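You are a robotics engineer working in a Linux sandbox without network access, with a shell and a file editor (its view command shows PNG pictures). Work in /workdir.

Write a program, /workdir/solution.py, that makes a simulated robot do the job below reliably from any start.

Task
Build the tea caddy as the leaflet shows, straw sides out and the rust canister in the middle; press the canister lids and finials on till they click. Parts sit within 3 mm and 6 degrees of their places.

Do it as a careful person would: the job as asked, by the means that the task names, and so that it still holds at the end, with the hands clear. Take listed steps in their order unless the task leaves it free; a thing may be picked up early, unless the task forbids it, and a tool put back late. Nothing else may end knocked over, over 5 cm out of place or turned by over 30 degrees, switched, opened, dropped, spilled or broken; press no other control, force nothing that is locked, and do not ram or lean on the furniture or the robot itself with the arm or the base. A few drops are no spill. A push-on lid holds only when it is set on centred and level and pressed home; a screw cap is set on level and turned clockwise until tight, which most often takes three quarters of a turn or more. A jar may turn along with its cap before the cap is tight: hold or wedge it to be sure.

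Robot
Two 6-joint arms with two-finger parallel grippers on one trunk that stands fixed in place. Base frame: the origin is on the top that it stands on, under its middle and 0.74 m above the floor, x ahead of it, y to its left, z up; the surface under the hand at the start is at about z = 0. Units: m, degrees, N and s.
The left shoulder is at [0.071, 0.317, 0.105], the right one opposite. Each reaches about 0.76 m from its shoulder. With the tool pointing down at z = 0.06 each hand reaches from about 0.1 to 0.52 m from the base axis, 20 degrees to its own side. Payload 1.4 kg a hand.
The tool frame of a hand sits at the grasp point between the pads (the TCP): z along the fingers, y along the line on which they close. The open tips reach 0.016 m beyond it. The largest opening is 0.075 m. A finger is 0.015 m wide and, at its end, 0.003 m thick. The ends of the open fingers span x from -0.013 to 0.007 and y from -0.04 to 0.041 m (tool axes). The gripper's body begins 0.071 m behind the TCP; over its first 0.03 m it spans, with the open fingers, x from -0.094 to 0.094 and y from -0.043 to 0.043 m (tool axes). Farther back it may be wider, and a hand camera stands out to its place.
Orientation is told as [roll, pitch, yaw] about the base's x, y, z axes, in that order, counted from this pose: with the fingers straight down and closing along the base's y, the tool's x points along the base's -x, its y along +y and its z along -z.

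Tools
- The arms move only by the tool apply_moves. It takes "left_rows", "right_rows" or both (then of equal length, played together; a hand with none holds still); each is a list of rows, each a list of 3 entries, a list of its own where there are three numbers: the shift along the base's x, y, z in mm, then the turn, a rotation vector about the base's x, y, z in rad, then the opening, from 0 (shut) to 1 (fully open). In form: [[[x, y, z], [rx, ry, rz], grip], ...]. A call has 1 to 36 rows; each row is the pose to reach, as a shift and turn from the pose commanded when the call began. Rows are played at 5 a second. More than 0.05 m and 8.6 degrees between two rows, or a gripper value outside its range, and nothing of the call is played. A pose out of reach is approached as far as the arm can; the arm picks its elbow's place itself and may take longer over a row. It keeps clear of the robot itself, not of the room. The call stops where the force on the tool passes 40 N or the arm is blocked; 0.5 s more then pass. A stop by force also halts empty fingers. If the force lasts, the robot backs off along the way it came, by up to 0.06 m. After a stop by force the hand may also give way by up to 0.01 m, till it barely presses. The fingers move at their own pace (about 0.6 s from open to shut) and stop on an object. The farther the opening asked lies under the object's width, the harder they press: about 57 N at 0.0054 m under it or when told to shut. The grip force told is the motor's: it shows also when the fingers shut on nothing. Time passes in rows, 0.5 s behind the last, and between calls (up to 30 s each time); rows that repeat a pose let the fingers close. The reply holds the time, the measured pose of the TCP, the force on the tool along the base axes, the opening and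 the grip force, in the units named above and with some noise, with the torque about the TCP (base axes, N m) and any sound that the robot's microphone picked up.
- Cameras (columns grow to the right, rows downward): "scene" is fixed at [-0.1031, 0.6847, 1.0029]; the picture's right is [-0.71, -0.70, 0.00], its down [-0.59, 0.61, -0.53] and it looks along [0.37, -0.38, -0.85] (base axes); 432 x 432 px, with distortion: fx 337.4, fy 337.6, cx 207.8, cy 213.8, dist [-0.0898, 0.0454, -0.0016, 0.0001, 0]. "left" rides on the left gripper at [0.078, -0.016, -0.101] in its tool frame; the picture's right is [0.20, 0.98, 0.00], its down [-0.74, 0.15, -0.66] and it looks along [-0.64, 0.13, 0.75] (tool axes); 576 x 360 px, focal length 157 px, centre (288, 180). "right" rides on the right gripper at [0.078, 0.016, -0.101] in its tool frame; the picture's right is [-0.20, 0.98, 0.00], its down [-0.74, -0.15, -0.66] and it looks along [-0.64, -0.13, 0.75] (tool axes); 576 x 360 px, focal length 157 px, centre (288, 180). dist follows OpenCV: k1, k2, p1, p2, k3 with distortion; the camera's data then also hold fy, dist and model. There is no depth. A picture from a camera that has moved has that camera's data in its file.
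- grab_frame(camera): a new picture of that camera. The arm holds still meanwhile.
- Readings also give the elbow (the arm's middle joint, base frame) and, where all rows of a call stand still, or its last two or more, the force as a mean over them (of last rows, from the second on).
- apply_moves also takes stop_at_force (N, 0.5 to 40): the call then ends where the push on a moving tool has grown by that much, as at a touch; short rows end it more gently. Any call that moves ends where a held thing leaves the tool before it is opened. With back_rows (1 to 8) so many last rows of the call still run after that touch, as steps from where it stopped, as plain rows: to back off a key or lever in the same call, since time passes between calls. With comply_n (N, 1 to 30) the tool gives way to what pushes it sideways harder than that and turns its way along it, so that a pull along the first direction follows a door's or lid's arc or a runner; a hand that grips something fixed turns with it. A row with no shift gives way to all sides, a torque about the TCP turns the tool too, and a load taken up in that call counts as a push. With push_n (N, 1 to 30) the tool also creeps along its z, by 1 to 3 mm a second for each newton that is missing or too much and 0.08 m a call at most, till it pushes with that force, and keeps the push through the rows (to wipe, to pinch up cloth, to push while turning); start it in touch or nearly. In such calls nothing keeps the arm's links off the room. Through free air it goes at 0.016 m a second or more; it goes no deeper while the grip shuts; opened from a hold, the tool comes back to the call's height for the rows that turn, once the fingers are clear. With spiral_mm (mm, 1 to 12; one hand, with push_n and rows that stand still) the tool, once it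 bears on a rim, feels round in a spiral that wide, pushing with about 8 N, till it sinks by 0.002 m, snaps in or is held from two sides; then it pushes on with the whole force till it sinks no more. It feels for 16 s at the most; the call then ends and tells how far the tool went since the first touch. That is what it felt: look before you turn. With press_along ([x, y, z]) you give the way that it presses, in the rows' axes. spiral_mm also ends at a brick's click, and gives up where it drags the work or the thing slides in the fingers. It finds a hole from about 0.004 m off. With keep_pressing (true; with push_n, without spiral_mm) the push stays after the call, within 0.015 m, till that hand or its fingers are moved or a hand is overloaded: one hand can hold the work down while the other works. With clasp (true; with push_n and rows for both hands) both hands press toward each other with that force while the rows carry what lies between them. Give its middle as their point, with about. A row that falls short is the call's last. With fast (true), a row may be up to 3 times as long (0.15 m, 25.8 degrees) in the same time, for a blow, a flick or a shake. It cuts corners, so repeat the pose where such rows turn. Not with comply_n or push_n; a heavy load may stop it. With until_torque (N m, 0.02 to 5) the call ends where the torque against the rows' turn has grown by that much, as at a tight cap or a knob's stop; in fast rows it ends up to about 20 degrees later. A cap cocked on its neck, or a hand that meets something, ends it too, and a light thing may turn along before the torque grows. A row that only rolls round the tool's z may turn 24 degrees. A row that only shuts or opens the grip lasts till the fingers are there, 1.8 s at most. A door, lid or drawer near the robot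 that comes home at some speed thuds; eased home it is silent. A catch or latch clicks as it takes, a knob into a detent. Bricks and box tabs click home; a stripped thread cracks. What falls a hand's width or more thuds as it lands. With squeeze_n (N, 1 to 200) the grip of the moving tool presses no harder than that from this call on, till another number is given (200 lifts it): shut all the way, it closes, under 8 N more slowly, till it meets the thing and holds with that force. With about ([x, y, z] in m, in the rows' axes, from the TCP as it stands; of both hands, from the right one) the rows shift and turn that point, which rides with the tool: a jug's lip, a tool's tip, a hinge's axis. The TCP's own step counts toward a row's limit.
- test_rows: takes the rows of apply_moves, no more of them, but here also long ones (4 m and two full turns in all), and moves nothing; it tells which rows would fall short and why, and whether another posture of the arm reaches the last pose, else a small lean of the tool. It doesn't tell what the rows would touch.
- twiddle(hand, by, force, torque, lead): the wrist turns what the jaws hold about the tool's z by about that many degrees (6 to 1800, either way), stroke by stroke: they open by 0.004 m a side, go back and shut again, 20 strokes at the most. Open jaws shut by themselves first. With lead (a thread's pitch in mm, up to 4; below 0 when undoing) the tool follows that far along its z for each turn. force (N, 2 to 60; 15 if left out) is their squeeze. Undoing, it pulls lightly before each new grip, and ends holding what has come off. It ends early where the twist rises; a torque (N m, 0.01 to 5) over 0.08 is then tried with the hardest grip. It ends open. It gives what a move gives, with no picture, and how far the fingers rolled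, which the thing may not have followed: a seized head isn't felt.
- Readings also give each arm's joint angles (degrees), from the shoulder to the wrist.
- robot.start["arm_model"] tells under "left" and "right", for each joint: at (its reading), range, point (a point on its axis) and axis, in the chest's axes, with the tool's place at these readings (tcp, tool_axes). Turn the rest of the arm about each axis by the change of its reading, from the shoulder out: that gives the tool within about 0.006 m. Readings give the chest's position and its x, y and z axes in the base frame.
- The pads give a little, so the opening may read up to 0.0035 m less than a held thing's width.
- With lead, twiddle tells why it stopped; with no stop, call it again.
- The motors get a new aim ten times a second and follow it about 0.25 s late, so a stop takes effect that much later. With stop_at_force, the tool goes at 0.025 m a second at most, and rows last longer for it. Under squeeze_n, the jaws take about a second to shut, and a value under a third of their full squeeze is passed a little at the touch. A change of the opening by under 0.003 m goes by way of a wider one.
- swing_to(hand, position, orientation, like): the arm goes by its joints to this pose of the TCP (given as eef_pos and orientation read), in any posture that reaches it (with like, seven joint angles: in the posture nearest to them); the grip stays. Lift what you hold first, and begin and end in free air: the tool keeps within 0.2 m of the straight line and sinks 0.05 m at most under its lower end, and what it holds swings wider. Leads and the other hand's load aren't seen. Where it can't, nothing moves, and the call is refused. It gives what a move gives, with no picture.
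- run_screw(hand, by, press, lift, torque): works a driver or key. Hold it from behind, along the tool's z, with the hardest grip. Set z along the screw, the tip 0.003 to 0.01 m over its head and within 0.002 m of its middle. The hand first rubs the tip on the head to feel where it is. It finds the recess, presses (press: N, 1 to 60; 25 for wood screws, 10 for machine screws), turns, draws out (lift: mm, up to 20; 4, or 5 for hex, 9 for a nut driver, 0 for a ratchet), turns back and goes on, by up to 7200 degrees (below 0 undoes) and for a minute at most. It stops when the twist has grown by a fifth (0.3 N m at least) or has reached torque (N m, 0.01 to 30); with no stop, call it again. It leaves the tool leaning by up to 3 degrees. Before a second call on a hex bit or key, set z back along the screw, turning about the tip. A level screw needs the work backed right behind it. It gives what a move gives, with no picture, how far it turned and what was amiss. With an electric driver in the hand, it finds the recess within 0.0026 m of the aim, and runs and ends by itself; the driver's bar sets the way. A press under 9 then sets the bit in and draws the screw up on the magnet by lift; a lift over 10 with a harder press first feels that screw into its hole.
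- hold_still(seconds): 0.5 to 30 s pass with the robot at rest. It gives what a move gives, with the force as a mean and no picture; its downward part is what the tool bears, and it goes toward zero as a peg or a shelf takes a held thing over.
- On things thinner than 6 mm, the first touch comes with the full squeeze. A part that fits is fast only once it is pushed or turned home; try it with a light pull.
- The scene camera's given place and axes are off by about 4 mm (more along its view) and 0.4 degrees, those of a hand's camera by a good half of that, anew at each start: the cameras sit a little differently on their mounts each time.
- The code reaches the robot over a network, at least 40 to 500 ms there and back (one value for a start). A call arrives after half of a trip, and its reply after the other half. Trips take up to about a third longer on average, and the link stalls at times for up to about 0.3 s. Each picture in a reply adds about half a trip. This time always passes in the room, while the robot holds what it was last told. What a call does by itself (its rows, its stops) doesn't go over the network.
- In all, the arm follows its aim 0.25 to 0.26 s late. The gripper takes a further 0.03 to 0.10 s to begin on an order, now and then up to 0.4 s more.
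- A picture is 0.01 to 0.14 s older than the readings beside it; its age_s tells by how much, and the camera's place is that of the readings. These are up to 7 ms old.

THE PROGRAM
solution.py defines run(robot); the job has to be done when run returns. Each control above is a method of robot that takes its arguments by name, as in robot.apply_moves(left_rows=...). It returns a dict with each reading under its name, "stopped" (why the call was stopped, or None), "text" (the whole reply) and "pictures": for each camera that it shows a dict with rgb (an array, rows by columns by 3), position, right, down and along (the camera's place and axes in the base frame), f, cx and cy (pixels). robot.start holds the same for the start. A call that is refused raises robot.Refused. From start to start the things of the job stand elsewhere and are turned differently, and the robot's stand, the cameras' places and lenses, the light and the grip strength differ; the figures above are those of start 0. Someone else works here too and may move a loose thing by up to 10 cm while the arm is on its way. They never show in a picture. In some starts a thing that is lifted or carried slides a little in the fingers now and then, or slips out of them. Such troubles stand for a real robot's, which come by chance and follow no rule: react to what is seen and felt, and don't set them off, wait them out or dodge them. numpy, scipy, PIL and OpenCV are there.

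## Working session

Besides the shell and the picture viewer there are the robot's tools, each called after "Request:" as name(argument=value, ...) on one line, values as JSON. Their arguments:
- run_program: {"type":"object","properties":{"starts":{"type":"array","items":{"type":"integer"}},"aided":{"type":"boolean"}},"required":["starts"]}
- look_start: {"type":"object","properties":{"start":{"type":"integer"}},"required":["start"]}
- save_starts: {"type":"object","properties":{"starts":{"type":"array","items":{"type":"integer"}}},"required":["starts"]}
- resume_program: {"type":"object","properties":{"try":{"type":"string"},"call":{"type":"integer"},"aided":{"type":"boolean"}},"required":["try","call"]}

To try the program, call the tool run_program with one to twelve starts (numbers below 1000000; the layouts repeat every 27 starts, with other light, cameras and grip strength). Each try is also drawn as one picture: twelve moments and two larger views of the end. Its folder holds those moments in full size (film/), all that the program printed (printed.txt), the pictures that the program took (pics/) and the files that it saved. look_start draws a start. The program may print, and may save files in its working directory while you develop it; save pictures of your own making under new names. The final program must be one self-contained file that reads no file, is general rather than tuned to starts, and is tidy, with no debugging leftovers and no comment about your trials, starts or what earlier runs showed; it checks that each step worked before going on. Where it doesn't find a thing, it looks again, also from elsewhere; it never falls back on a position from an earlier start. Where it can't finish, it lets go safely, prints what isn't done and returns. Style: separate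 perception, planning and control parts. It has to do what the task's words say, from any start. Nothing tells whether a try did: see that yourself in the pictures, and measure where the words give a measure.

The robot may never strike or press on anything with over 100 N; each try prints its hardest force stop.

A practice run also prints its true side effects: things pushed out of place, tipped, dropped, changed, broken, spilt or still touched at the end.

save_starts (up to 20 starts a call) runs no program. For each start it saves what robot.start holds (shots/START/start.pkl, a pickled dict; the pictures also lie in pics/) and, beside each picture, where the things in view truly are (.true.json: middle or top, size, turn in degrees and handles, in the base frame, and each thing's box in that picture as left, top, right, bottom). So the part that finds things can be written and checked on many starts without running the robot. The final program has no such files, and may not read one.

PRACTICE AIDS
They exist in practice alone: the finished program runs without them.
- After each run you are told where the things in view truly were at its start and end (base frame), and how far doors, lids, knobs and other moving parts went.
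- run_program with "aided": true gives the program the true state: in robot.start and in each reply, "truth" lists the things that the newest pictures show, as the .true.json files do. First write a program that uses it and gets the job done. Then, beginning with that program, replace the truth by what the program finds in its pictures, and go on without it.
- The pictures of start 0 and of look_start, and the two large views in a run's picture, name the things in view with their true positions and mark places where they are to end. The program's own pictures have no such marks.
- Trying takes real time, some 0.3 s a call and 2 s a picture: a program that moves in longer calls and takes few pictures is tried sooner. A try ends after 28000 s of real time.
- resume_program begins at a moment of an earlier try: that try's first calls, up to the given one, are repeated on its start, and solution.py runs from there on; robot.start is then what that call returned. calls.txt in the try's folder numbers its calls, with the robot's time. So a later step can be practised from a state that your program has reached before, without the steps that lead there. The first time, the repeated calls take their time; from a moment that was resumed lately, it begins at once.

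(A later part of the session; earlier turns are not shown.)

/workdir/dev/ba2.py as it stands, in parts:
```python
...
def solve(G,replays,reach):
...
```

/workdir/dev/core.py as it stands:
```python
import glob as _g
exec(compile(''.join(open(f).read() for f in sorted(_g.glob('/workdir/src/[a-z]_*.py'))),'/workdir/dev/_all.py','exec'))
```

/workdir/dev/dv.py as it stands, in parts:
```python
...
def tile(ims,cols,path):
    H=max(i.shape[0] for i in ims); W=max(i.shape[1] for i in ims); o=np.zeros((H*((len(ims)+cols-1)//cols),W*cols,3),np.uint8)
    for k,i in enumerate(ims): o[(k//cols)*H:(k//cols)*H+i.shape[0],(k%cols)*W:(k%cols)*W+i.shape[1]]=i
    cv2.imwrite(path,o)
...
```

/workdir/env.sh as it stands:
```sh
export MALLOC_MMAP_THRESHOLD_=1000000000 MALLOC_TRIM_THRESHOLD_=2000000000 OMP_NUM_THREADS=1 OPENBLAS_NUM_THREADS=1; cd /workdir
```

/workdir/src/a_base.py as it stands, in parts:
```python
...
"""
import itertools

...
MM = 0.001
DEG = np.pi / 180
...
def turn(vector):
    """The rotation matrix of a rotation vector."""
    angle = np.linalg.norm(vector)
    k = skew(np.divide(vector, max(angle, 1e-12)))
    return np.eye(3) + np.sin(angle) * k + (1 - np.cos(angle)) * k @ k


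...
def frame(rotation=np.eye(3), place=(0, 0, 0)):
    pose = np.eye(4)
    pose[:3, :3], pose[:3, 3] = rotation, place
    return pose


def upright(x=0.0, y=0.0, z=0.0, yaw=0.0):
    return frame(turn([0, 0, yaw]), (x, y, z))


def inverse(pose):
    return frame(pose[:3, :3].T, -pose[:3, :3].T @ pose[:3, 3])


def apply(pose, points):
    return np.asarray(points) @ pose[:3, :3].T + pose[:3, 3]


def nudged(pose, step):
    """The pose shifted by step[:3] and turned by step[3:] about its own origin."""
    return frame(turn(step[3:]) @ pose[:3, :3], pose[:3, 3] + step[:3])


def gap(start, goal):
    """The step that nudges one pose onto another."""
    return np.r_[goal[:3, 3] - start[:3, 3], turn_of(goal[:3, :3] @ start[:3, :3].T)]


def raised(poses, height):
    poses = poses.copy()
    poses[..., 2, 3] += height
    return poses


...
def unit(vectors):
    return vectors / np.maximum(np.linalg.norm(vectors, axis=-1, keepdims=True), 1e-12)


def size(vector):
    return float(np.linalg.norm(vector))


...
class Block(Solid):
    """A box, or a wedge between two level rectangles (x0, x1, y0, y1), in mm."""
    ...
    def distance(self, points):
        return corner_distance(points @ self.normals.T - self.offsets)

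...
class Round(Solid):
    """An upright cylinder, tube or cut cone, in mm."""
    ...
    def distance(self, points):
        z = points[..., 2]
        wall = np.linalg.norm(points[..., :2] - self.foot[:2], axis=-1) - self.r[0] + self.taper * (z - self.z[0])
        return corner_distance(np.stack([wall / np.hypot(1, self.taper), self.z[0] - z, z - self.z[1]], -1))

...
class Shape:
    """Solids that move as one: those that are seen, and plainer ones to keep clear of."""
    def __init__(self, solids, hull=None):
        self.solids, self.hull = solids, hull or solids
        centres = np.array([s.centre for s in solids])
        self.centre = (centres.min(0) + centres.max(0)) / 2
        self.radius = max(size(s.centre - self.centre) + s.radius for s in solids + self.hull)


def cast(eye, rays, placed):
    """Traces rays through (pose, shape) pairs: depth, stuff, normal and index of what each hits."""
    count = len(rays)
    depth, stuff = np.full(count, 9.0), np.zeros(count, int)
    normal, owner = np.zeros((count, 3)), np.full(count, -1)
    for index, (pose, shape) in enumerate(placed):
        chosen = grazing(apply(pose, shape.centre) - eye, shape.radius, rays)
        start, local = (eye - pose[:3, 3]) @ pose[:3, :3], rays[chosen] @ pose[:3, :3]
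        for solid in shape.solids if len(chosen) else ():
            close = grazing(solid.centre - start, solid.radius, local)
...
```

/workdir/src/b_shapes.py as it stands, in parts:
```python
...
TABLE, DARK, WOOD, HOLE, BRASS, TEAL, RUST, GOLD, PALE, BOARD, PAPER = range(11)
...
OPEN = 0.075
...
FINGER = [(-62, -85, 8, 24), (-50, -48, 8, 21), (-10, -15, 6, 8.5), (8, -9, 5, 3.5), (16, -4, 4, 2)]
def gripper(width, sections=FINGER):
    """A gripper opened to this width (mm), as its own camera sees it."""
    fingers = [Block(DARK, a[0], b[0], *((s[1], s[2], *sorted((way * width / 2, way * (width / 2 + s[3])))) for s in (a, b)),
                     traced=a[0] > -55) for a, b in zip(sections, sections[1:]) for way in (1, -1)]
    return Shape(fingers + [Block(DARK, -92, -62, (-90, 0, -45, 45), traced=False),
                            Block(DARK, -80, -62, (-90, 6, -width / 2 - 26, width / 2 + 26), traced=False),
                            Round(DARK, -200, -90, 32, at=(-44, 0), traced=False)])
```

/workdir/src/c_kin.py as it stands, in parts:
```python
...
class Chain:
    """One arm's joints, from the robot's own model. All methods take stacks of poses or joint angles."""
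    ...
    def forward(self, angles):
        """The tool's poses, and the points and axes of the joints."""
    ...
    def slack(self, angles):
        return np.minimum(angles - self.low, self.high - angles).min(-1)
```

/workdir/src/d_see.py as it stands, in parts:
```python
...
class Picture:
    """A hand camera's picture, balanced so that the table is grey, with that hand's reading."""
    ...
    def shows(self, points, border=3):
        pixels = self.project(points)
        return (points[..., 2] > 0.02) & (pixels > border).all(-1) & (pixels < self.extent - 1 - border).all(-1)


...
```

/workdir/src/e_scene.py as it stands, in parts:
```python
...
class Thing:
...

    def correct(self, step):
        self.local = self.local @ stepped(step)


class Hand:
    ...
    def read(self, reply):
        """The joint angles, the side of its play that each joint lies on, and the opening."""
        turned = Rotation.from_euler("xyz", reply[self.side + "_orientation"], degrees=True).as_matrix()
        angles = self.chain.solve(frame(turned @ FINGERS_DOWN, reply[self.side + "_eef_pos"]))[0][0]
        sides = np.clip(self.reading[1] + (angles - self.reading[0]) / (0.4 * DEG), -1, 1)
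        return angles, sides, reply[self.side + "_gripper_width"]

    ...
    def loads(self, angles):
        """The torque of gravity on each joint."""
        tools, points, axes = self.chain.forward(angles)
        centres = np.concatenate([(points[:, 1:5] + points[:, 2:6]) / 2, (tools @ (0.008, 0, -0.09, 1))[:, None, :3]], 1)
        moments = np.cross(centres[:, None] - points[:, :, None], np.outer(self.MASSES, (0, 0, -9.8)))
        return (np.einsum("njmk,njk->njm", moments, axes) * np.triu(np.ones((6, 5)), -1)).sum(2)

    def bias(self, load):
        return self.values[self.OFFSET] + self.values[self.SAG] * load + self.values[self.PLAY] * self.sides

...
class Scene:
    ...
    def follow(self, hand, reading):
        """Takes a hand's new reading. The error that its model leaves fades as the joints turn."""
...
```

View /workdir/v/a.png

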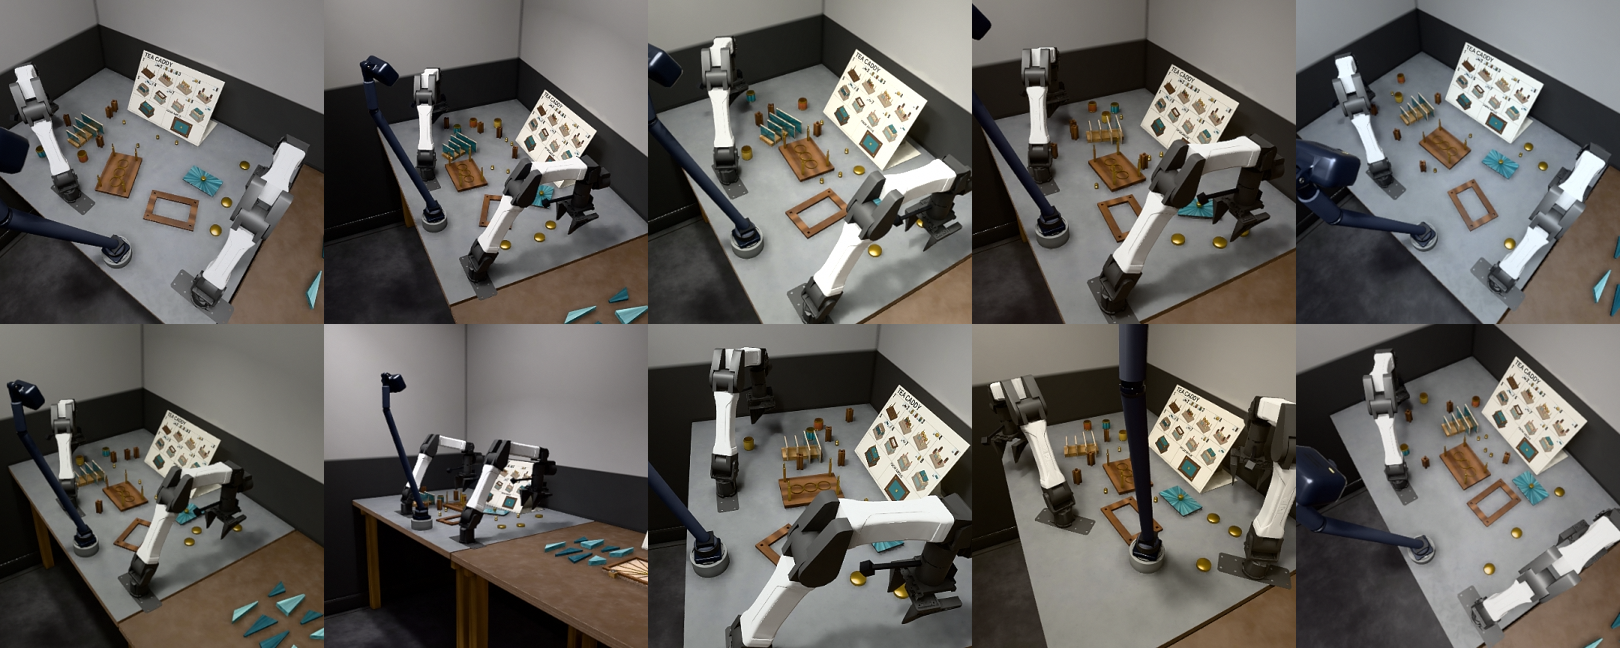

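```bash
. /workdir/env.sh; sed -i 's/^FINGER = .*/FINGER = [(-62, -85, 9, 24), (-50, -50, 9, 20.2), (-4.5, -20.4, 6.8, 4.6), (12, -7.8, 6.2, 3.5), (16, -2.6, 5.3, 2.2)]/' src/b_shapes.py
cat > dev/views.py <<'E'
from dv import *
import json
P=[]
for s in range(27):
    st=pickle.load(open(f'shots/{s}/start.pkl','rb')); T={}
    for c in('scene','left','right'):
        for t in json.load(open(f'shots/{s}/pics/000_{c}.true.json'))['things']: T[t['name'],*t['centre']]=t
    P+=[t['centre'] for t in T.values()]
    if s in(18,5): print([(t['name'][:9],t['centre'][:2]) for t in T.values()])
    print(s,np.round(st['left_eef_pos'],2),np.round(st['left_joint angles']),np.round(st['right_eef_pos'],2)) if s%4==2 else 0
P=np.array(P); print(P.min(0),P.max(0))
sc=Scene(st); rng=np.random.default_rng(0)
g=np.stack(np.meshgrid(np.arange(-.06,.76,.03),np.arange(-.4,.9,.03)),-1).reshape(-1,2)
dens=np.exp(-((g[:,None]-P[None,:,:2])**2).sum(-1)/(2*.05**2)).sum(1); W=np.clip(dens,0,3)**.5; g=g[W>.2]; W=W[W>.2]; g3=np.c_[g,np.full(len(g),.01)]
pic=Picture(st['pictures']['left'],sc.hands['left'])
HP=np.array([[0,.045,.016],[0,-.045,.016],[.01,.065,-.06],[-.094,.065,-.06],[.01,-.065,-.06],[-.094,-.065,-.06],[.1,.03,-.095],[.1,-.03,-.095],[.1,0,-.13]])
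C=[]
for side,h in sc.hands.items():
    c=h.chain; n=9000
    q=np.c_[rng.integers(-9,10,n)*10,rng.integers(-6,4,n)*10,rng.integers(3,13,n)*10,rng.integers(4,9,n)*10,rng.integers(4,15,n)*10,rng.integers(-10,11,n)*10]*DEG
    T,pts,ax=c.forward(q); H=HP@T[:,:3,:3].transpose(0,2,1)+T[:,None,:3,3]; r=np.linalg.norm(H[...,:2]-c.foot,axis=-1)
    ok=(H[...,2].min(1)>.175)&(r.max(1)<.40)&(r.min(1)>.1)&(T[:,2,3]<.34)&(np.linalg.norm(H[...,:2],axis=-1).min(1)>.18)&(H[...,0].max(1)<.45)&(pts[:,2,:2]@[1,0]>-.1)
    ok&=(H[...,1].min(1)>-.05) if side=='left' else (H[...,1].max(1)<.08)
    for qq,t in zip(q[ok],T[ok]):
        cam=t@h.camera.local; X=apply(inverse(cam),g3); v=pic.shows(X,12); d=np.linalg.norm(X,axis=1)
        v&=cast(h.camera.local[:3,3],unit(X)@h.camera.local[:3,:3].T,[(np.eye(4),h.gripper.shape)])[3]<0
        u=unit(cam[:3,3]-g3); C.append((side,qq,v*np.clip(.33/d,0,1)**1.5*np.clip(u[:,2]/.7,0,1),u))
print(len(C)); Q=np.array([c[2] for c in C]); U=np.array([c[3] for c in C]); pl=np.linalg.norm(g-[.3,.2],axis=1)<.14
M=Q[...,None,None]*(np.eye(3)-U[...,None]*U[...,None,:]); M=M.astype(np.float32)
def val(A): return ((1-np.exp(-np.cbrt(np.maximum(np.linalg.det(A+.02*np.eye(3,dtype=np.float32)),0))/.9))*W).sum(-1)/W.sum()
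sides=['left']*8+['right']*4; ch=[None]*12; idx={s:np.array([i for i,c in enumerate(C) if c[0]==s]) for s in sc.hands}; Qs=np.array([c[1] for c in C])
for rep in range(2):
  for k,s in enumerate(sides):
    oth=[i for j,i in enumerate(ch) if i is not None and j!=k]; A=M[oth].sum(0) if oth else 0; I=idx[s]; same=[i for i in oth if C[i][0]==s]
    div=np.array([np.linalg.norm((Qs[I]-Qs[i])*[.5,.5,.5,1,1,.7],axis=1) for i in same]).min(0) if same else 0
    ch[k]=I[(val(M[I]+A)+.012*(Q[I][:,pl]>0).mean(1)*(s=='left')+.008*np.minimum(div,1.2)).argmax()]
  print(val(M[ch].sum(0)))
for i in ch: print(C[i][0],np.degrees(C[i][1]).round().astype(int).tolist(),sc.hands[C[i][0]].chain.forward(C[i][1])[0][0,:3,3],(Q[i][pl]>0).mean().round(2))
cnt=(Q[ch]>.25).sum(0)
for x in np.unique(g[:,0])[::-2]: print(''.join((str(min(9,cnt[m][0])) if (m:=(abs(g-[x,y]).sum(1)<1e-6)).any() else ' ') for y in np.unique(g[:,1])[::-1]))
E
time python3 dev/views.py
```

```text
2 [0.19 0.63 0.11] [-62.  21.   0.  83.  75.  90. -62.] [ 0.4  -0.3   0.12]
[('caddy pli', [0.252, 0.211]), ('teal tea ', [0.422, 0.485]), ('rust tea ', [0.329, 0.62]), ('golden te', [0.482, 0.417]), ('grooved p', [0.473, 0.659]), ('grooved p', [0.474, 0.243]), ('grooved p', [0.134, 0.422]), ('grooved p', [0.525, 0.626]), ('short str', [0.216, 0.451]), ('short str', [0.251, 0.432]), ('long stra', [0.287, 0.414]), ('long stra', [0.322, 0.395]), ('caddy col', [0.223, -0.026]), ('sunburst ', [0.45, -0.037]), ('canister ', [0.465, -0.174]), ('canister ', [0.578, -0.274])]
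6 [0.19 0.63 0.1 ] [-62.  21.   0.  85.  73.  91. -62.] [ 0.4  -0.3   0.12]
10 [0.4  0.3  0.11] [ 0. 26.  0. 77. 79. 90.  0.] [ 0.4  -0.3   0.12]
14 [0.2  0.62 0.11] [-60.  22.   0.  81.  77.  90. -59.] [ 0.4  -0.3   0.12]
[('caddy pli', [0.362, 0.186]), ('teal tea ', [0.736, 0.429]), ('rust tea ', [0.694, 0.517]), ('golden te', [0.653, 0.305]), ('grooved p', [0.621, 0.239]), ('grooved p', [0.609, 0.374]), ('grooved p', [0.396, 0.358]), ('grooved p', [0.262, 0.353]), ('short str', [0.446, 0.497]), ('short str', [0.467, 0.463]), ('long stra', [0.488, 0.429]), ('long stra', [0.509, 0.394]), ('caddy col', [0.136, 0.094]), ('sunburst ', [0.28, -0.046]), ('canister ', [0.192, -0.242]), ('canister ', [0.23, -0.169])]
18 [0.19 0.63 0.1 ] [-62.  21.   0.  84.  73.  91. -61.] [ 0.3  -0.24  0.12]
22 [0.19 0.63 0.11] [-62.  21.   0.  83.  75.  90. -62.] [ 0.4  -0.3   0.12]
26 [0.16 0.54 0.13] [-59.   1.   0. 103.  75.  91. -59.] [ 0.4  -0.3   0.12]
[ 0.06 -0.32  0.01] [0.74 0.76 0.05]
987
0.824136441854569
0.8158324773858738
left [-90, -20, 100, 80, 40, 80] [0.22 0.5  0.31] 0.97
left [20, -20, 100, 80, 100, 50] [0.26 0.22 0.22] 0.74
left [-20, 10, 90, 80, 130, -80] [0.3  0.54 0.21] 0.32
left [50, -30, 100, 70, 100, -100] [0.28 0.15 0.3 ] 0.9
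left [-40, -20, 120, 80, 50, 80] [0.28 0.3  0.2 ] 0.97
left [-70, -20, 100, 80, 70, -80] [0.16 0.52 0.22] 0.91
left [-40, -10, 90, 80, 40, 100] [0.36 0.35 0.33] 0.68
left [-60, -10, 110, 70, 50, 100] [0.31 0.46 0.21] 0.99
right [-60, 0, 100, 80, 40, 100] [ 0.33 -0.46  0.24] 1.0
right [70, -10, 100, 80, 130, -100] [ 0.28 -0.11  0.26] 0.59
right [-30, -30, 110, 70, 60, -90] [ 0.29 -0.38  0.23] 0.78
right [20, 0, 90, 80, 40, 20] [ 0.25 -0.08  0.26] 1.0
      223333333332331112      231011        
   34444443333333334333333  3343443211232   
  44445555444445555664565544554555544322322 
 4445555565566665466677777677777566644544222
 4545555544455555667888778887777665554454433
 5655555544555766788888998889776655555555433
 5655555555566676788889999988876666666555443
 5554556544455677888988999978888876666545332
33343544444553367879889998767788887656443322
 3323445444554458667768787758778877664433122
  122344444443345465656677756678877653232111
    111222222222333344576654566665542211111 
     11011111121121122355533334334  2111    
       0001112                              
real	0m6.274s
user	0m4.849s
sys	0m1.392s
```

```bash
. /workdir/env.sh; head -c 900 runs/006_start13/calls.txt; python3 - <<'E'
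import pickle,sys
sys.path.insert(0,'dev')
from dv import *
d=pickle.load(open('runs/006_start13/steps.pkl','rb')); print(type(d),len(d)); 
for e in d[:2]: print(e)
E
```

```text
1 2.8 s apply_moves
2 5.3 s apply_moves
3 7.1 s hold_still
4 8.9 s hold_still
5 10.7 s hold_still
6 12.6 s hold_still
7 13.6 s apply_moves
8 14.6 s apply_moves
9 15.6 s apply_moves
10 16.7 s apply_moves
11 17.7 s apply_moves
12 18.8 s apply_moves
13 19.8 s apply_moves
14 20.9 s apply_moves
15 21.9 s apply_moves
16 22.9 s apply_moves
17 24.0 s apply_moves
18 25.1 s apply_moves
19 26.2 s apply_moves
20 27.2 s apply_moves
21 28.2 s apply_moves
22 29.3 s apply_moves
23 30.4 s apply_moves
24 31.4 s apply_moves
25 32.5 s apply_moves
26 33.5 s apply_moves
27 34.5 s apply_moves
28 35.5 s apply_moves
29 36.6 s apply_moves
30 37.7 s apply_moves
31 38.7 s apply_moves
32 39.7 s apply_moves
33 40.7 s apply_moves
34 41.8 s apply_moves
35 42.8 s apply_moves
36 43.8 s apply_moves
37 44.9 s apply_moves
38 46.0 s apply_moves
39 47.1 s apply_moves
40 48.2 s apply_moves
41 49.3 s apply_moves
42 50.2 s apply<class 'list'> 98
('arrive', 5.3, array([0.36, 0.36, 0.15]), array([[-0.92, -0.2 ,  0.34],
       [-0.18,  0.98,  0.07],
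       [-0.34, -0.  , -0.94]]), array([0.36, 0.36, 0.15]), array([[-0.92, -0.2 ,  0.33],
       [-0.19,  0.98,  0.06],
       [-0.34, -0.  , -0.94]]), array([-0.2 , -0.02,  1.74,  1.07,  1.57,  0.  ]), [0.3, 0.0, -0.1])
('hold', 7.1, array([0.36, 0.36, 0.15]), array([[-0.92, -0.2 ,  0.34],
       [-0.18,  0.98,  0.07],
       [-0.34, -0.  , -0.94]]), array([0.36, 0.36, 0.15]), array([[-0.92, -0.2 ,  0.33],
       [-0.19,  0.98,  0.06],
       [-0.34, -0.  , -0.94]]), array([-0.2 , -0.02,  1.74,  1.07,  1.57,  0.01]), [0.9, -0.2, 1.1])
```

```bash
. /workdir/env.sh; python3 - <<'E'
import pickle,sys
sys.path.insert(0,'dev')
from dv import *
d=pickle.load(open('runs/006_start13/steps.pkl','rb')); st=pickle.load(open('shots/13/start.pkl','rb')); c=Chain(st,'left')
q0=None
for e in d[:62]:
    qc=c.solve(frame(e[3],e[2]))[0][0]/DEG; q=c.solve(frame(e[5],e[4]))[0][0]/DEG
    if q0 is None: q0=qc
    print(e[0][:6].ljust(6),qc-q0,q-q0,(qc-q),e[7])
E
```

```text
arrive [0. 0. 0. 0. 0. 0.] [-0.06  0.46 -0.55  0.29 -0.19  0.29] [ 0.06 -0.46  0.55 -0.29  0.19 -0.29] [0.3, 0.0, -0.1]
hold   [0. 0. 0. 0. 0. 0.] [-0.09  0.44 -0.53  0.29 -0.2   0.27] [ 0.09 -0.44  0.53 -0.29  0.2  -0.27] [0.9, -0.2, 1.1]
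hold   [0. 0. 0. 0. 0. 0.] [-0.09  0.44 -0.53  0.29 -0.2   0.27] [ 0.09 -0.44  0.53 -0.29  0.2  -0.27] [1.0, 0.1, 0.7]
hold   [0. 0. 0. 0. 0. 0.] [-0.09  0.44 -0.53  0.29 -0.2   0.27] [ 0.09 -0.44  0.53 -0.29  0.2  -0.27] [0.2, 0.5, 0.0]
hold   [0. 0. 0. 0. 0. 0.] [-0.09  0.44 -0.51  0.27 -0.2   0.27] [ 0.09 -0.44  0.51 -0.27  0.2  -0.27] [1.1, -0.4, 0.0]
ax0    [ 0.03  0.15 -0.15 -0.    0.01  0.03] [-0.05  0.43 -0.5   0.27 -0.19  0.31] [ 0.07 -0.28  0.35 -0.27  0.2  -0.28] [-0.4, 0.1, 1.2]
ax0    [ 0.05  0.3  -0.29 -0.01  0.02  0.05] [-0.05  0.43 -0.5   0.27 -0.19  0.31] [ 0.1  -0.13  0.21 -0.27  0.21 -0.26] [0.6, 0.5, 0.7]
ax0    [ 0.08  0.45 -0.44 -0.01  0.03  0.08] [-0.02  0.44 -0.49  0.24 -0.18  0.33] [ 0.11  0.    0.05 -0.25  0.21 -0.25] [-0.4, -0.6, 0.3]
ax0    [ 0.11  0.59 -0.58 -0.01  0.04  0.1 ] [-0.02  0.44 -0.49  0.24 -0.18  0.33] [ 0.13  0.15 -0.09 -0.26  0.22 -0.23] [-1.1, 0.1, 0.0]
ax0    [ 0.13  0.74 -0.73 -0.01  0.05  0.13] [-0.02  0.68 -0.6   0.22 -0.21  0.24] [ 0.16  0.06 -0.13 -0.23  0.26 -0.11] [-1.7, 0.0, -1.0]
ax0    [ 0.16  0.89 -0.88 -0.01  0.05  0.15] [-0.    0.67 -0.6   0.22 -0.21  0.26] [ 0.16  0.22 -0.28 -0.23  0.26 -0.11] [-1.0, 1.0, -0.6]
ax0    [ 0.13  0.74 -0.73 -0.01  0.05  0.13] [-0.    0.68 -0.62  0.24 -0.21  0.26] [ 0.14  0.07 -0.11 -0.26  0.25 -0.13] [-1.7, 0.6, -1.1]
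ax0    [ 0.11  0.59 -0.58 -0.01  0.04  0.1 ] [ 0.04  0.67 -0.64  0.27 -0.2   0.29] [ 0.07 -0.08  0.05 -0.28  0.23 -0.19] [-2.2, 0.7, -2.9]
ax0    [ 0.08  0.45 -0.44 -0.01  0.03  0.08] [ 0.03  0.56 -0.56  0.2  -0.2   0.29] [ 0.05 -0.11  0.12 -0.21  0.22 -0.21] [1.2, 1.3, -1.2]
ax0    [ 0.05  0.3  -0.29 -0.01  0.02  0.05] [-0.06  0.56 -0.58  0.22 -0.19  0.29] [ 0.12 -0.26  0.29 -0.23  0.21 -0.24] [1.6, 0.2, 0.7]
ax0    [ 0.03  0.15 -0.15 -0.    0.01  0.03] [-0.09  0.59 -0.51  0.22 -0.21  0.26] [ 0.12 -0.44  0.36 -0.22  0.21 -0.24] [1.4, 0.1, 0.7]
ax0    [0. 0. 0. 0. 0. 0.] [-0.01  0.38 -0.47  0.2  -0.21  0.25] [ 0.01 -0.38  0.47 -0.2   0.21 -0.25] [1.4, 0.7, -0.1]
ax0    [-0.03 -0.15  0.14  0.   -0.01 -0.03] [-0.14  0.27 -0.35  0.18 -0.22  0.22] [ 0.11 -0.42  0.49 -0.17  0.21 -0.25] [1.5, -0.6, 0.1]
ax0    [-0.05 -0.3   0.29  0.01 -0.02 -0.05] [-0.1   0.04 -0.07  0.23 -0.21  0.26] [ 0.04 -0.34  0.36 -0.22  0.19 -0.31] [0.9, 0.5, 1.0]
ax0    [-0.08 -0.45  0.43  0.01 -0.03 -0.08] [-0.02 -0.27  0.33  0.15 -0.21  0.24] [-0.06 -0.17  0.11 -0.13  0.19 -0.32] [-3.0, -0.5, -2.0]
ax1    [-0.22 -0.42  0.4   0.01 -0.07 -0.2 ] [-0.08 -0.3   0.33  0.17 -0.2   0.28] [-0.14 -0.11  0.07 -0.16  0.13 -0.48] [-0.2, -0.4, 0.2]
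ax1    [-0.35 -0.39  0.37  0.01 -0.12 -0.33] [-0.29 -0.3   0.33  0.17 -0.3  -0.01] [-0.07 -0.08  0.05 -0.16  0.18 -0.32] [0.1, 0.2, 0.7]
ax1    [-0.49 -0.35  0.34  0.01 -0.17 -0.46] [-0.35 -0.29  0.32  0.17 -0.32 -0.07] [-0.14 -0.07  0.03 -0.16  0.16 -0.39] [-0.4, -0.3, -0.1]
ax1    [-0.63 -0.32  0.31  0.01 -0.21 -0.59] [-0.61 -0.3   0.33  0.17 -0.31 -0.32] [-0.01 -0.02 -0.02 -0.16  0.1  -0.27] [-2.8, -1.7, -2.1]
ax1    [-0.76 -0.29  0.28  0.01 -0.26 -0.72] [-0.61 -0.3   0.33  0.17 -0.31 -0.32] [-0.15  0.01 -0.05 -0.16  0.05 -0.4 ] [-0.9, -0.3, -0.4]
ax1    [-0.9  -0.26  0.25  0.01 -0.31 -0.84] [-0.8  -0.29  0.29  0.2  -0.28 -0.49] [-0.1   0.03 -0.04 -0.19 -0.03 -0.35] [-0.1, -0.9, 0.0]
ax1    [-0.76 -0.29  0.28  0.01 -0.26 -0.72] [-0.74 -0.28  0.29  0.2  -0.26 -0.43] [-0.03 -0.01 -0.   -0.19 -0.   -0.28] [-0.4, 0.4, -0.7]
ax1    [-0.63 -0.32  0.31  0.01 -0.21 -0.59] [-0.57 -0.3   0.31  0.2  -0.27 -0.46] [-0.06 -0.02  0.01 -0.19  0.05 -0.13] [-0.6, -0.3, -0.8]
ax1    [-0.49 -0.35  0.34  0.01 -0.17 -0.46] [-0.61 -0.29  0.3   0.2  -0.28 -0.5 ] [ 0.12 -0.06  0.05 -0.19  0.11  0.04] [-0.2, 0.9, 0.5]
ax1    [-0.35 -0.39  0.37  0.01 -0.12 -0.33] [-0.53 -0.31  0.31  0.2  -0.25 -0.43] [ 0.17 -0.08  0.06 -0.19  0.13  0.09] [0.3, 0.9, 0.5]
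ax1    [-0.22 -0.42  0.4   0.01 -0.07 -0.2 ] [-0.55 -0.3   0.31  0.2  -0.26 -0.44] [ 0.33 -0.11  0.09 -0.18  0.19  0.24] [0.7, -0.1, 1.0]
ax1    [-0.08 -0.45  0.43  0.01 -0.03 -0.08] [-0.38 -0.28  0.31  0.17 -0.2  -0.29] [ 0.3  -0.17  0.13 -0.16  0.18  0.21] [-1.9, -0.6, -0.9]
ax1    [ 0.05 -0.48  0.46  0.01  0.02  0.05] [-0.24 -0.3   0.35  0.15 -0.26 -0.15] [ 0.29 -0.17  0.11 -0.14  0.27  0.21] [-3.7, 0.4, -2.8]
ax1    [ 0.19 -0.5   0.49  0.01  0.07  0.18] [-0.05 -0.34  0.32  0.22 -0.19  0.03] [ 0.24 -0.17  0.17 -0.2   0.26  0.15] [1.1, 0.9, -0.4]
ax1    [ 0.33 -0.53  0.52  0.02  0.11  0.31] [ 0.14 -0.35  0.35  0.19 -0.23  0.2 ] [ 0.19 -0.18  0.16 -0.18  0.34  0.11] [0.4, 0.6, 1.0]
ax2    [ 0.33 -0.52  0.35  0.17  0.11  0.31] [ 0.12 -0.35  0.35  0.19 -0.23  0.18] [ 0.21 -0.17 -0.   -0.02  0.35  0.12] [0.0, 0.3, 0.3]
ax2    [ 0.33 -0.51  0.17  0.33  0.11  0.31] [ 0.11 -0.32  0.28  0.33 -0.24  0.17] [ 0.22 -0.19 -0.11  0.    0.35  0.14] [0.5, 1.7, -1.4]
ax2    [ 0.33 -0.49 -0.    0.49  0.11  0.31] [ 0.13 -0.32  0.29  0.33 -0.23  0.19] [ 0.2  -0.17 -0.29  0.16  0.34  0.12] [0.4, 0.1, 0.0]
ax2    [ 0.33 -0.48 -0.17  0.65  0.11  0.31] [ 0.19 -0.27 -0.07  0.53 -0.17  0.35] [ 0.13 -0.21 -0.11  0.12  0.29 -0.04] [1.1, 0.8, -1.2]
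ax2    [ 0.33 -0.46 -0.35  0.81  0.11  0.31] [ 0.18 -0.26 -0.12  0.67 -0.18  0.33] [ 0.15 -0.21 -0.23  0.14  0.29 -0.03] [-0.1, 0.6, -1.3]
ax2    [ 0.33 -0.45 -0.52  0.97  0.11  0.31] [ 0.17 -0.26 -0.32  0.88 -0.18  0.33] [ 0.15 -0.19 -0.2   0.09  0.29 -0.02] [-0.6, 0.0, -1.8]
ax2    [ 0.33 -0.46 -0.35  0.81  0.11  0.31] [ 0.17 -0.35 -0.19  0.74 -0.18  0.33] [ 0.15 -0.11 -0.16  0.07  0.29 -0.02] [1.7, 0.0, 1.0]
ax2    [ 0.33 -0.48 -0.17  0.65  0.11  0.31] [ 0.1  -0.24 -0.31  0.85 -0.21  0.26] [ 0.23 -0.23  0.14 -0.2   0.32  0.05] [-0.3, 0.7, -0.9]
ax2    [ 0.33 -0.49 -0.    0.49  0.11  0.31] [ 0.14 -0.32 -0.22  0.74 -0.19  0.3 ] [ 0.19 -0.17  0.22 -0.25  0.31  0.01] [1.7, 0.2, 0.6]
ax2    [ 0.33 -0.51  0.17  0.33  0.11  0.31] [ 0.18 -0.35 -0.01  0.56 -0.18  0.33] [ 0.15 -0.16  0.18 -0.22  0.29 -0.03] [0.3, 0.6, 0.5]
ax2    [ 0.33 -0.52  0.35  0.17  0.11  0.31] [ 0.21 -0.3   0.13  0.47 -0.17  0.37] [ 0.11 -0.22  0.21 -0.29  0.28 -0.06] [1.6, 0.6, 1.1]
ax2    [ 0.33 -0.53  0.52  0.02  0.11  0.31] [ 0.23 -0.33  0.41  0.22 -0.16  0.38] [ 0.09 -0.2   0.11 -0.2   0.27 -0.08] [0.7, 0.5, 1.4]
ax2    [ 0.33 -0.55  0.69 -0.14  0.11  0.31] [ 0.28 -0.27  0.36  0.22 -0.15  0.43] [ 0.04 -0.27  0.33 -0.36  0.26 -0.12] [1.4, 1.1, 1.4]
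ax2    [ 0.33 -0.56  0.86 -0.3   0.11  0.31] [ 0.24 -0.27  0.35  0.22 -0.16  0.4 ] [ 0.08 -0.29  0.51 -0.52  0.27 -0.09] [0.6, 0.1, 0.3]
ax2    [ 0.33 -0.57  1.03 -0.46  0.11  0.31] [ 0.28 -0.29  0.63 -0.03 -0.15  0.43] [ 0.04 -0.28  0.41 -0.43  0.26 -0.12] [0.3, 1.5, 1.2]
hold   [ 0.33 -0.57  1.03 -0.46  0.11  0.31] [ 0.3  -0.3   0.65 -0.06 -0.14  0.45] [ 0.02 -0.27  0.38 -0.4   0.25 -0.14] [1.0, 1.3, 0.5]
down5  [ 0.33 -0.65  2.24 -1.6   0.11  0.31] [ 0.21 -0.33  1.68 -1.15 -0.17  0.36] [ 0.12 -0.32  0.57 -0.45  0.28 -0.05] [4.7, 0.5, 2.6]
down5  [ 0.33 -0.7   3.43 -2.73  0.11  0.31] [ 0.09 -0.32  3.07 -2.35 -0.14  0.44] [ 0.23 -0.38  0.36 -0.38  0.25 -0.13] [1.9, -0.6, 2.4]
down5  [ 0.33 -0.73  4.6  -3.87  0.11  0.31] [ 0.33 -0.34  4.18 -3.44 -0.13  0.48] [-0.   -0.39  0.42 -0.42  0.24 -0.17] [1.6, 0.6, 1.5]
down5  [ 0.33 -0.74  5.74 -5.    0.11  0.31] [ 0.29 -0.43  5.31 -4.58 -0.14  0.44] [ 0.04 -0.31  0.44 -0.43  0.25 -0.13] [2.6, 0.5, 1.3]
down5  [ 0.33 -0.73  6.87 -6.14  0.11  0.31] [ 0.25 -0.42  6.35 -5.74 -0.16  0.4 ] [ 0.08 -0.31  0.52 -0.4   0.27 -0.09] [0.7, 0.7, 0.6]
up25   [ 0.33 -0.57  1.03 -0.46  0.11  0.31] [ 0.21 -0.4   1.26 -0.55 -0.13  0.46] [ 0.11 -0.17 -0.22  0.09  0.25 -0.15] [-3.1, -0.9, -3.2]
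down25 [ 0.33 -0.73  6.87 -6.14  0.11  0.31] [ 0.23 -0.54  6.67 -5.73 -0.16  0.38] [ 0.09 -0.19  0.2  -0.41  0.28 -0.08] [1.6, 0.0, 1.7]
rand   [ 0.29 -0.61  5.83 -5.22  0.1   0.27] [ 0.13 -0.59  6.19 -5.3  -0.13  0.48] [ 0.16 -0.02 -0.35  0.08  0.23 -0.2 ] [-2.8, 0.0, -3.6]
rand   [ 0.14 -0.63  4.96 -4.33  0.05  0.13] [ 0.2  -0.5   5.26 -4.46 -0.14  0.45] [-0.06 -0.13 -0.3   0.13  0.19 -0.32] [-2.0, 0.0, -0.2]
rand   [ 0.29 -0.37  4.58 -4.21  0.1   0.27] [ 0.33 -0.45  4.77 -4.43 -0.12  0.48] [-0.05  0.08 -0.19  0.21  0.22 -0.21] [1.8, 0.6, 0.9]
rand   [ 1.59 -0.58  4.54 -3.96  0.54  1.5 ] [ 1.39 -0.48  4.72 -4.24  0.2   1.38] [ 0.2  -0.1  -0.18  0.28  0.34  0.12] [0.8, 0.1, 0.9]
```

```bash
. /workdir/env.sh; python3 - <<'E'
s=open('src/e_scene.py').read()
s=s.replace("(angles - self.reading[0]) / (0.4 * DEG)","(angles - self.reading[0]) / (0.2 * DEG)")
s=s.replace('''    def correct(self, step):
        self.values = self.values + step''','''    def angles_for(self, poses):
        """The readings at which the hand truly has these poses, and how far they keep from the joints' ends."""
        poses = np.reshape(poses, (-1, 4, 4)).copy()
        poses[:, :3, :3] = turn(-self.values[self.STRAY][3:]) @ poses[:, :3, :3]
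        poses[:, :3, 3] -= self.values[self.STRAY][:3]
        angles, margin = self.chain.solve(inverse(self.base) @ poses)
        angles = angles - self.bias(self.loads(angles))
        return angles, np.minimum(margin, self.chain.slack(angles))

    def poses_at(self, angles):
        """The true poses of the tool and places of the joints at these readings."""
        angles = np.atleast_2d(angles)
        tools, points, _ = self.chain.forward(angles + self.bias(self.loads(angles)))
        tools = self.base @ tools
        tools[:, :3, 3] += self.values[self.STRAY][:3]
        return tools, apply(self.base, points)

    def correct(self, step):
        self.values = self.values + step''')
open('src/e_scene.py','w').write(s)
E
cat > src/g_room.py <<'E'


# =============================================================================
# Planning: keeping clear of things on the way
# =============================================================================

def hand_balls(side, width):
    """Balls (x, y, z, radius) in the tool's axes that fill the hand, opened to this width, and its camera."""
    half, balls = width / MM / 2, []
    levels, *columns = np.transpose(FINGER)
    for z in (14.8, 12, 8, 4, 0, -5, -10, -16, -23, -30, -38, -46, -55):
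        back, front, thick = (np.interp(z, levels, column) for column in columns)
        radius, count = thick / 2, min(6, 1 + int(np.ceil((front - back - thick) / max(thick, 4))))
        balls += [(x, way * (half + radius), z, radius + max(0, -z / 25))
                  for x in np.linspace(back + radius, front - radius, count) for way in (1, -1)]
    span = max(30, half + 12)
    balls += [(x, y, -78, 22) for x in (-80, -56, -32, -8) for y in np.linspace(-span, span, 4)]
    lens = -1 if side == "left" else 1
    balls += [(-44, 0, -115, 38), (-44, 0, -160, 42), (87, 18 * lens, -111, 21), (55, 12 * lens, -124, 18), (20, 0, -128, 20)]
    return np.array(balls) * MM


def shape_balls(shape):
    """Small balls that fill a shape."""
    low, high = shape.centre - shape.radius, shape.centre + shape.radius
    grid = np.stack(np.meshgrid(*(np.arange(a, b, 2 * MM) for a, b in zip(low, high))), -1).reshape(-1, 3)
    inside = grid[np.min([solid.distance(grid) for solid in shape.hull], 0) < 0]
    cells = np.unique(np.floor((inside - inside.min(0)) / (12 * MM)), axis=0, return_inverse=True)[1].ravel()
    centres = np.transpose([np.bincount(cells, axis) for axis in inside.T]) / np.bincount(cells)[:, None]
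    return np.c_[centres, np.full(len(centres), 6 * MM)]


class Room:
    """What one arm has to keep clear of, as things stand now."""
    MARGIN = 0.015

    def __init__(self, scene, hand, width, load=None, without=(), extra=()):
        self.hand, self.balls = hand, hand_balls(hand.side, width)
        if load:
            cargo = load.shape.balls
            self.balls = np.vstack([self.balls, np.c_[apply(load.local, cargo[:, :3]), cargo[:, 3]]])
        self.placed = [(thing.pose, thing.shape) for thing in scene.things if thing is not load and thing not in without]
        self.placed += [(np.eye(4), MAST), *extra] + [(upright(*h.chain.foot), FOOT) for h in scene.hands.values()]
        self.placed += [(h.pose, OTHER_HAND) for h in scene.hands.values() if h is not hand]

    def clearance(self, angles):
        """The least distance of the arm from anything, for each set of joint angles; far is told as 0.03."""
        tools, joints = self.hand.poses_at(angles)
        links = [joints[:, a] + share * (joints[:, b] - joints[:, a])
                 for a, b, shares in ((1, 2, (0.5, 0.75)), (2, 3, (0, 0.25, 0.5, 0.75, 1)), (3, 4, (1,))) for share in shares]
        points = np.concatenate([self.balls[:, :3] @ tools[:, :3, :3].transpose(0, 2, 1) + tools[:, None, :3, 3],
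                                 np.stack(links, 1)], 1).reshape(-1, 3)
        radii = np.tile(np.r_[self.balls[:, 3], np.full(len(links), 0.04)], len(tools))
        least = np.minimum(points[:, 2] - radii, 0.03)
        for pose, shape in self.placed:
            offsets = points - apply(pose, shape.centre)
            close = np.flatnonzero(np.einsum("ij,ij->i", offsets, offsets) < (shape.radius + radii + 0.03) ** 2)
            local = apply(inverse(pose), points[close])
            for solid in shape.hull if len(close) else ():
                least[close] = np.minimum(least[close], solid.distance(local) - radii[close])
        return least.reshape(len(tools), -1).min(1)

    def lofted(self, angles, height):
        """The posture with the tool raised to this height, leant outward and drawn in no more than it has to be."""
        pose = self.hand.poses_at(angles)[0][0]
        if pose[2, 3] >= height:
            return angles
        out = np.r_[unit(pose[:2, 3] - self.hand.chain.foot), 0]
        ways = sorted(itertools.product(range(0, 65, 5), range(0, 200, 20)), key=lambda way: way[0] + way[1] / 2)
        poses = [nudged(pose, np.r_[-out * inward * MM, np.cross(out, (0, 0, lean * DEG))]) for lean, inward in ways]
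        postures, margins = self.hand.angles_for(raised(np.array(poses), height - pose[2, 3]))
        enough = min(2 * DEG, self.hand.chain.slack(angles) - 0.5 * DEG)
        return postures[np.argmax(margins > enough)] if margins.max() > enough else angles

    def shortfall(self, corners):
        """By how much a way through these postures comes too close to things; near its ends less room is asked."""
        path = joined(self.hand, corners, 0.012, 4 * DEG)
        room, places = self.clearance(path), self.hand.poses_at(path)[0][:, :3, 3]
        ends = [min(room[i], 0.004) - 0.001 + 0.2 * np.linalg.norm(places - places[i], axis=1) for i in (0, -1)]
        return (np.minimum(self.MARGIN, np.minimum(*ends)) - room).max()

    def way_to(self, goal):
        """The postures to pass through on a clear way from where the arm is, or None."""
        start, best = self.hand.angles, (0.008, None)
        heights = (0, 0.11, 0.15, 0.19, 0.24, 0.3)
        ups, downs = ([self.lofted(end, height) for height in heights] for end in (start, goal))
        ways = [[start, ups[i], downs[j], goal] for i, j in
                sorted(itertools.product(range(6), repeat=2), key=lambda pair: sum(pair) + 2 * abs(pair[0] - pair[1]))]
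        ways += [[start, ups[i], ups[j], np.r_[ups[j][0], DRAWN_IN, ups[j][5]], np.r_[downs[j][0], DRAWN_IN, downs[j][5]],
                  downs[j], downs[k], goal] for i, j, k in ((3, 3, 3), (1, 3, 1), (0, 0, 0), (1, 4, 3), (3, 4, 1), (2, 5, 2))]
        tried = set()
        for way in ways:
            way = [b for a, b in zip([None] + way, way) if a is None or size(a - b) > 1e-6]
            if np.array(way).tobytes() not in tried:
                tried.add(np.array(way).tobytes())
                best = min(best, (self.shortfall(way), way), key=lambda found: found[0])
                if best[0] <= 0:
                    break
        return best[1]


DRAWN_IN = np.array([-25, 95, 75, 90]) * DEG


def joined(hand, corners, length, angle):
    """Postures along straight lines between joint angles, so close that the tool moves and turns at most so much."""
    path = [corners[0]]
    for start, end in zip(corners, corners[1:]):
        tools = hand.chain.forward(np.linspace(start, end, 9))[0]
        shifts = np.linalg.norm(np.diff(tools[:, :3, 3], axis=0), axis=1)
        turns = Rotation.from_matrix(tools[1:, :3, :3] @ tools[:-1, :3, :3].transpose(0, 2, 1)).magnitude()
        count = int(np.ceil(8 * max(shifts.max() / length, turns.max() / angle, 0.01)))
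        path += list(np.linspace(start, end, count + 1)[1:])
    return np.array(path)


def straight(start, end, length, angle=3 * DEG):
    """Poses along a straight line, without its start."""
    step = gap(start, end)
    count = int(np.ceil(max(size(step[:3]) / length, size(step[3:]) / angle, 0.01)))
    return np.array([nudged(start, step * (i + 1) / count) for i in range(count)])
E
cat > src/i_arm.py <<'E'


# =============================================================================
# Control
# =============================================================================

class Trouble(Exception):
    """A step did not go as planned."""


class Arm:
    """Moves one arm to true poses, leading each joint by what its friction holds it back."""
    FRICTION = np.array([0.17, 0.25, 0.32, 0.28, 0.2, 0.26]) * DEG

    def __init__(self, robot, scene, side):
        self.robot, self.scene, self.side, self.hand = robot, scene, side, scene.hands[side]
        self.aim, self.droop, self.opening, self.load = self.hand.angles, np.zeros(6), OPEN, None
        self.reply = robot.start

    def note(self, reply):
        self.reply = reply
        self.scene.follow(self.hand, self.hand.read(reply))
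        return reply

    @property
    def force(self):
        return np.array(self.reply[self.side + "_force"])

    def play(self, aims, **options):
        """Commands these joint angles, one to a row. Tells whether all rows were played."""
        for first in range(0, len(aims), 36):
            rows = np.array([self.aim, *aims[first:first + 36]])
            start, *poses = self.hand.chain.forward(rows)[0]
            steps = [gap(start, pose) for pose in poses]
            moves = [[list(step[:3] / MM), list(step[3:]), self.opening / OPEN] for step in steps]
            reply = self.note(self.robot.apply_moves(**{self.side + "_rows": moves}, **options))
            self.aim = rows[-1]
            if reply["stopped"] or "push_n" in options or "comply_n" in options or abs(self.aim - self.hand.angles).max() > 0.1:
                self.aim = self.hand.angles + self.droop
            if reply["stopped"]:
                return False
        return True

    def trace(self, path, free=True, **options):
        """Takes the joints' readings along a path."""
        aims, aim, last = [], self.aim, self.hand.angles
        for angles in path:
            moving = abs(angles - last) > 0.06 * DEG
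            aim = np.where(moving, angles + self.droop + self.FRICTION * np.sign(angles - last), aim)
            last = np.where(moving, angles, last)
            aims.append(aim)
        asked = abs(path[-1] - self.hand.angles) > 0.06 * DEG
        done = self.play(np.clip(aims, self.hand.chain.low, self.hand.chain.high), **options)
        if done and free:
            self.droop = np.clip(self.droop + 0.5 * asked * np.clip(last - self.hand.angles, -DEG, DEG), -2 * DEG, 2 * DEG)
        return done

    def travel(self, goal, extra=()):
        """Goes to a posture by a way that keeps clear of things."""
        width = max(self.opening, self.hand.width)
        corners = Room(self.scene, self.hand, width, self.load, extra=extra).way_to(goal)
        if corners is None:
            raise Trouble("no clear way for the " + self.side + " arm")
        path = []
        for leg in zip(corners, corners[1:]):
            path += [*joined(self.hand, leg, 0.03, 7 * DEG)[1:], leg[1]]
        if not self.trace(np.array(path)):
            raise Trouble("the " + self.side + " arm was stopped on its way")

    def slide(self, pose, step=0.012, **options):
        """Goes to a pose in a straight line."""
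        path, margins = self.hand.angles_for(straight(self.hand.pose, pose, step))
        if margins.min() < -1.5 * DEG:
            raise Trouble("out of the " + self.side + " arm's reach")
        return self.trace(path, **options)

    def grip(self, opening, **options):
        self.opening = float(np.clip(opening, 0, OPEN))
        self.play([self.aim], **options)

    def look(self):
        picture = Picture(self.robot.grab_frame(camera=self.side)["pictures"][self.side], self.hand)
        self.hand.grey = picture.grey
        return picture
E
cat >> src/b_shapes.py <<'E'


MAST = Shape([Round(DARK, 0, 75, 58), Round(DARK, 75, 800, 40, at=(-12, 0))])
FOOT = Shape([Round(DARK, 0, 150, 50), Block(DARK, 0, 12, (-50, 40, -102, 102))])
OTHER_HAND = Shape([Block(DARK, -140, 20, (-100, 110, -70, 70)), Round(DARK, -290, -140, 70, at=(-44, 0))])
CLUTTER = Shape([Block(DARK, 0, 100, (-200, 900, -600, 1000))])
E
python3 - <<'E'
s=open('/workdir/src/a_base.py').read()
s=s.replace('''        self.radius = max(size(s.centre - self.centre) + s.radius for s in solids + self.hull)
''','''        self.radius = max(size(s.centre - self.centre) + s.radius for s in solids + self.hull)

    @functools.cached_property
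    def balls(self):
        """Small balls (x, y, z, radius) that fill the shape."""
        axes = (np.arange(middle - self.radius, middle + self.radius, 3 * MM) for middle in self.centre)
        grid = np.stack(np.meshgrid(*axes), -1).reshape(-1, 3)
        inside = grid[np.min([solid.distance(grid) for solid in self.hull], 0) < 0]
        cells = np.unique((inside - inside.min(0)) // (11.9 * MM), axis=0, return_inverse=True)[1].ravel()
        centres = np.transpose([np.bincount(cells, axis) for axis in inside.T]) / np.bincount(cells)[:, None]
        return np.c_[centres, np.full(len(centres), 6 * MM)]
''').replace("import itertools","import functools\nimport itertools")
open('/workdir/src/a_base.py','w').write(s)
s=open('/workdir/src/g_room.py').read()
a=s.index('def shape_balls'); b=s.index('class Room'); s=s[:a]+s[b:]
open('/workdir/src/g_room.py','w').write(s)
E
cat > dev/rec.py <<'E'
# records every call of a run (development only)
import pickle,time,cv2,numpy as np
def log(*a): print(*a,file=open('log.txt','a'))
class Rec:
    def __init__(s,robot):
        s._r=robot; s.start=robot.start; s.Refused=robot.Refused; s.n=0; s.f=open('calls.pkl','wb'); pickle.dump(('start',{},s.start),s.f)
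    def __getattr__(s,name):
        def call(**kw):
            s.n+=1; t=time.time(); rep=getattr(s._r,name)(**kw); s.dt=time.time()-t
            pickle.dump((name,kw,{k:v for k,v in rep.items()}),s.f); s.f.flush(); return rep
        return call
def load(run):
    f=open(f'/workdir/runs/{run}/calls.pkl','rb'); out=[]
    while True:
        try: out.append(pickle.load(f))
        except (EOFError,pickle.UnpicklingError): return out
E
cat > solution.py <<'E'
import sys,time; sys.path.insert(0,'/workdir/dev')
from core import *
from rec import *
VIEWS={'left':[[-90,-20,100,80,40,80],[-60,-10,110,70,50,100],[-40,-10,90,80,40,100],[-40,-20,120,80,50,80],[20,-20,100,80,100,50],[50,-30,100,70,100,-100],[-20,10,90,80,130,-80],[-70,-20,100,80,70,-80]],
'right':[[20,0,90,80,40,20],[-60,0,100,80,40,100],[-30,-30,110,70,60,-90],[70,-10,100,80,130,-100]]}
def run(robot):
    robot=Rec(robot); sc=Scene(robot.start); np.set_printoptions(precision=2,suppress=True)
    A={s:Arm(robot,sc,s) for s in VIEWS}
    for s,a in A.items():
        a.trace(joined(a.hand,[a.hand.angles,Room(sc,a.hand,OPEN).lofted(a.hand.angles,.2)],.02,7*DEG)[1:])
    for s,a in A.items():
        for v in VIEWS[s]:
            t=time.time(); a.travel(np.array(v)*DEG,[(np.eye(4),CLUTTER)]); t1=time.time(); a.look()
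            log(s,a.hand.angles/DEG-v,a.droop/DEG,a.reply['time'],round(t1-t,1),round(robot.dt,1))
E
python3 -c "
import sys; sys.path.insert(0,'dev')
from dv import *
st=pickle.load(open('shots/18/start.pkl','rb')); sc=Scene(st); h=sc.hands['left']; r=Room(sc,h,OPEN,extra=[(np.eye(4),CLUTTER)]); print(len(r.balls))
t=time.time(); w=r.way_to(np.array([-90,-20,100,80,40,80])*DEG); print(np.array(w)/DEG,time.time()-t)"
```

```text
139
[[-61.47  21.26  84.25  73.13  90.63 -61.28]
 [-90.   -20.   100.    80.    40.    80.  ]] 0.10947608947753906
```

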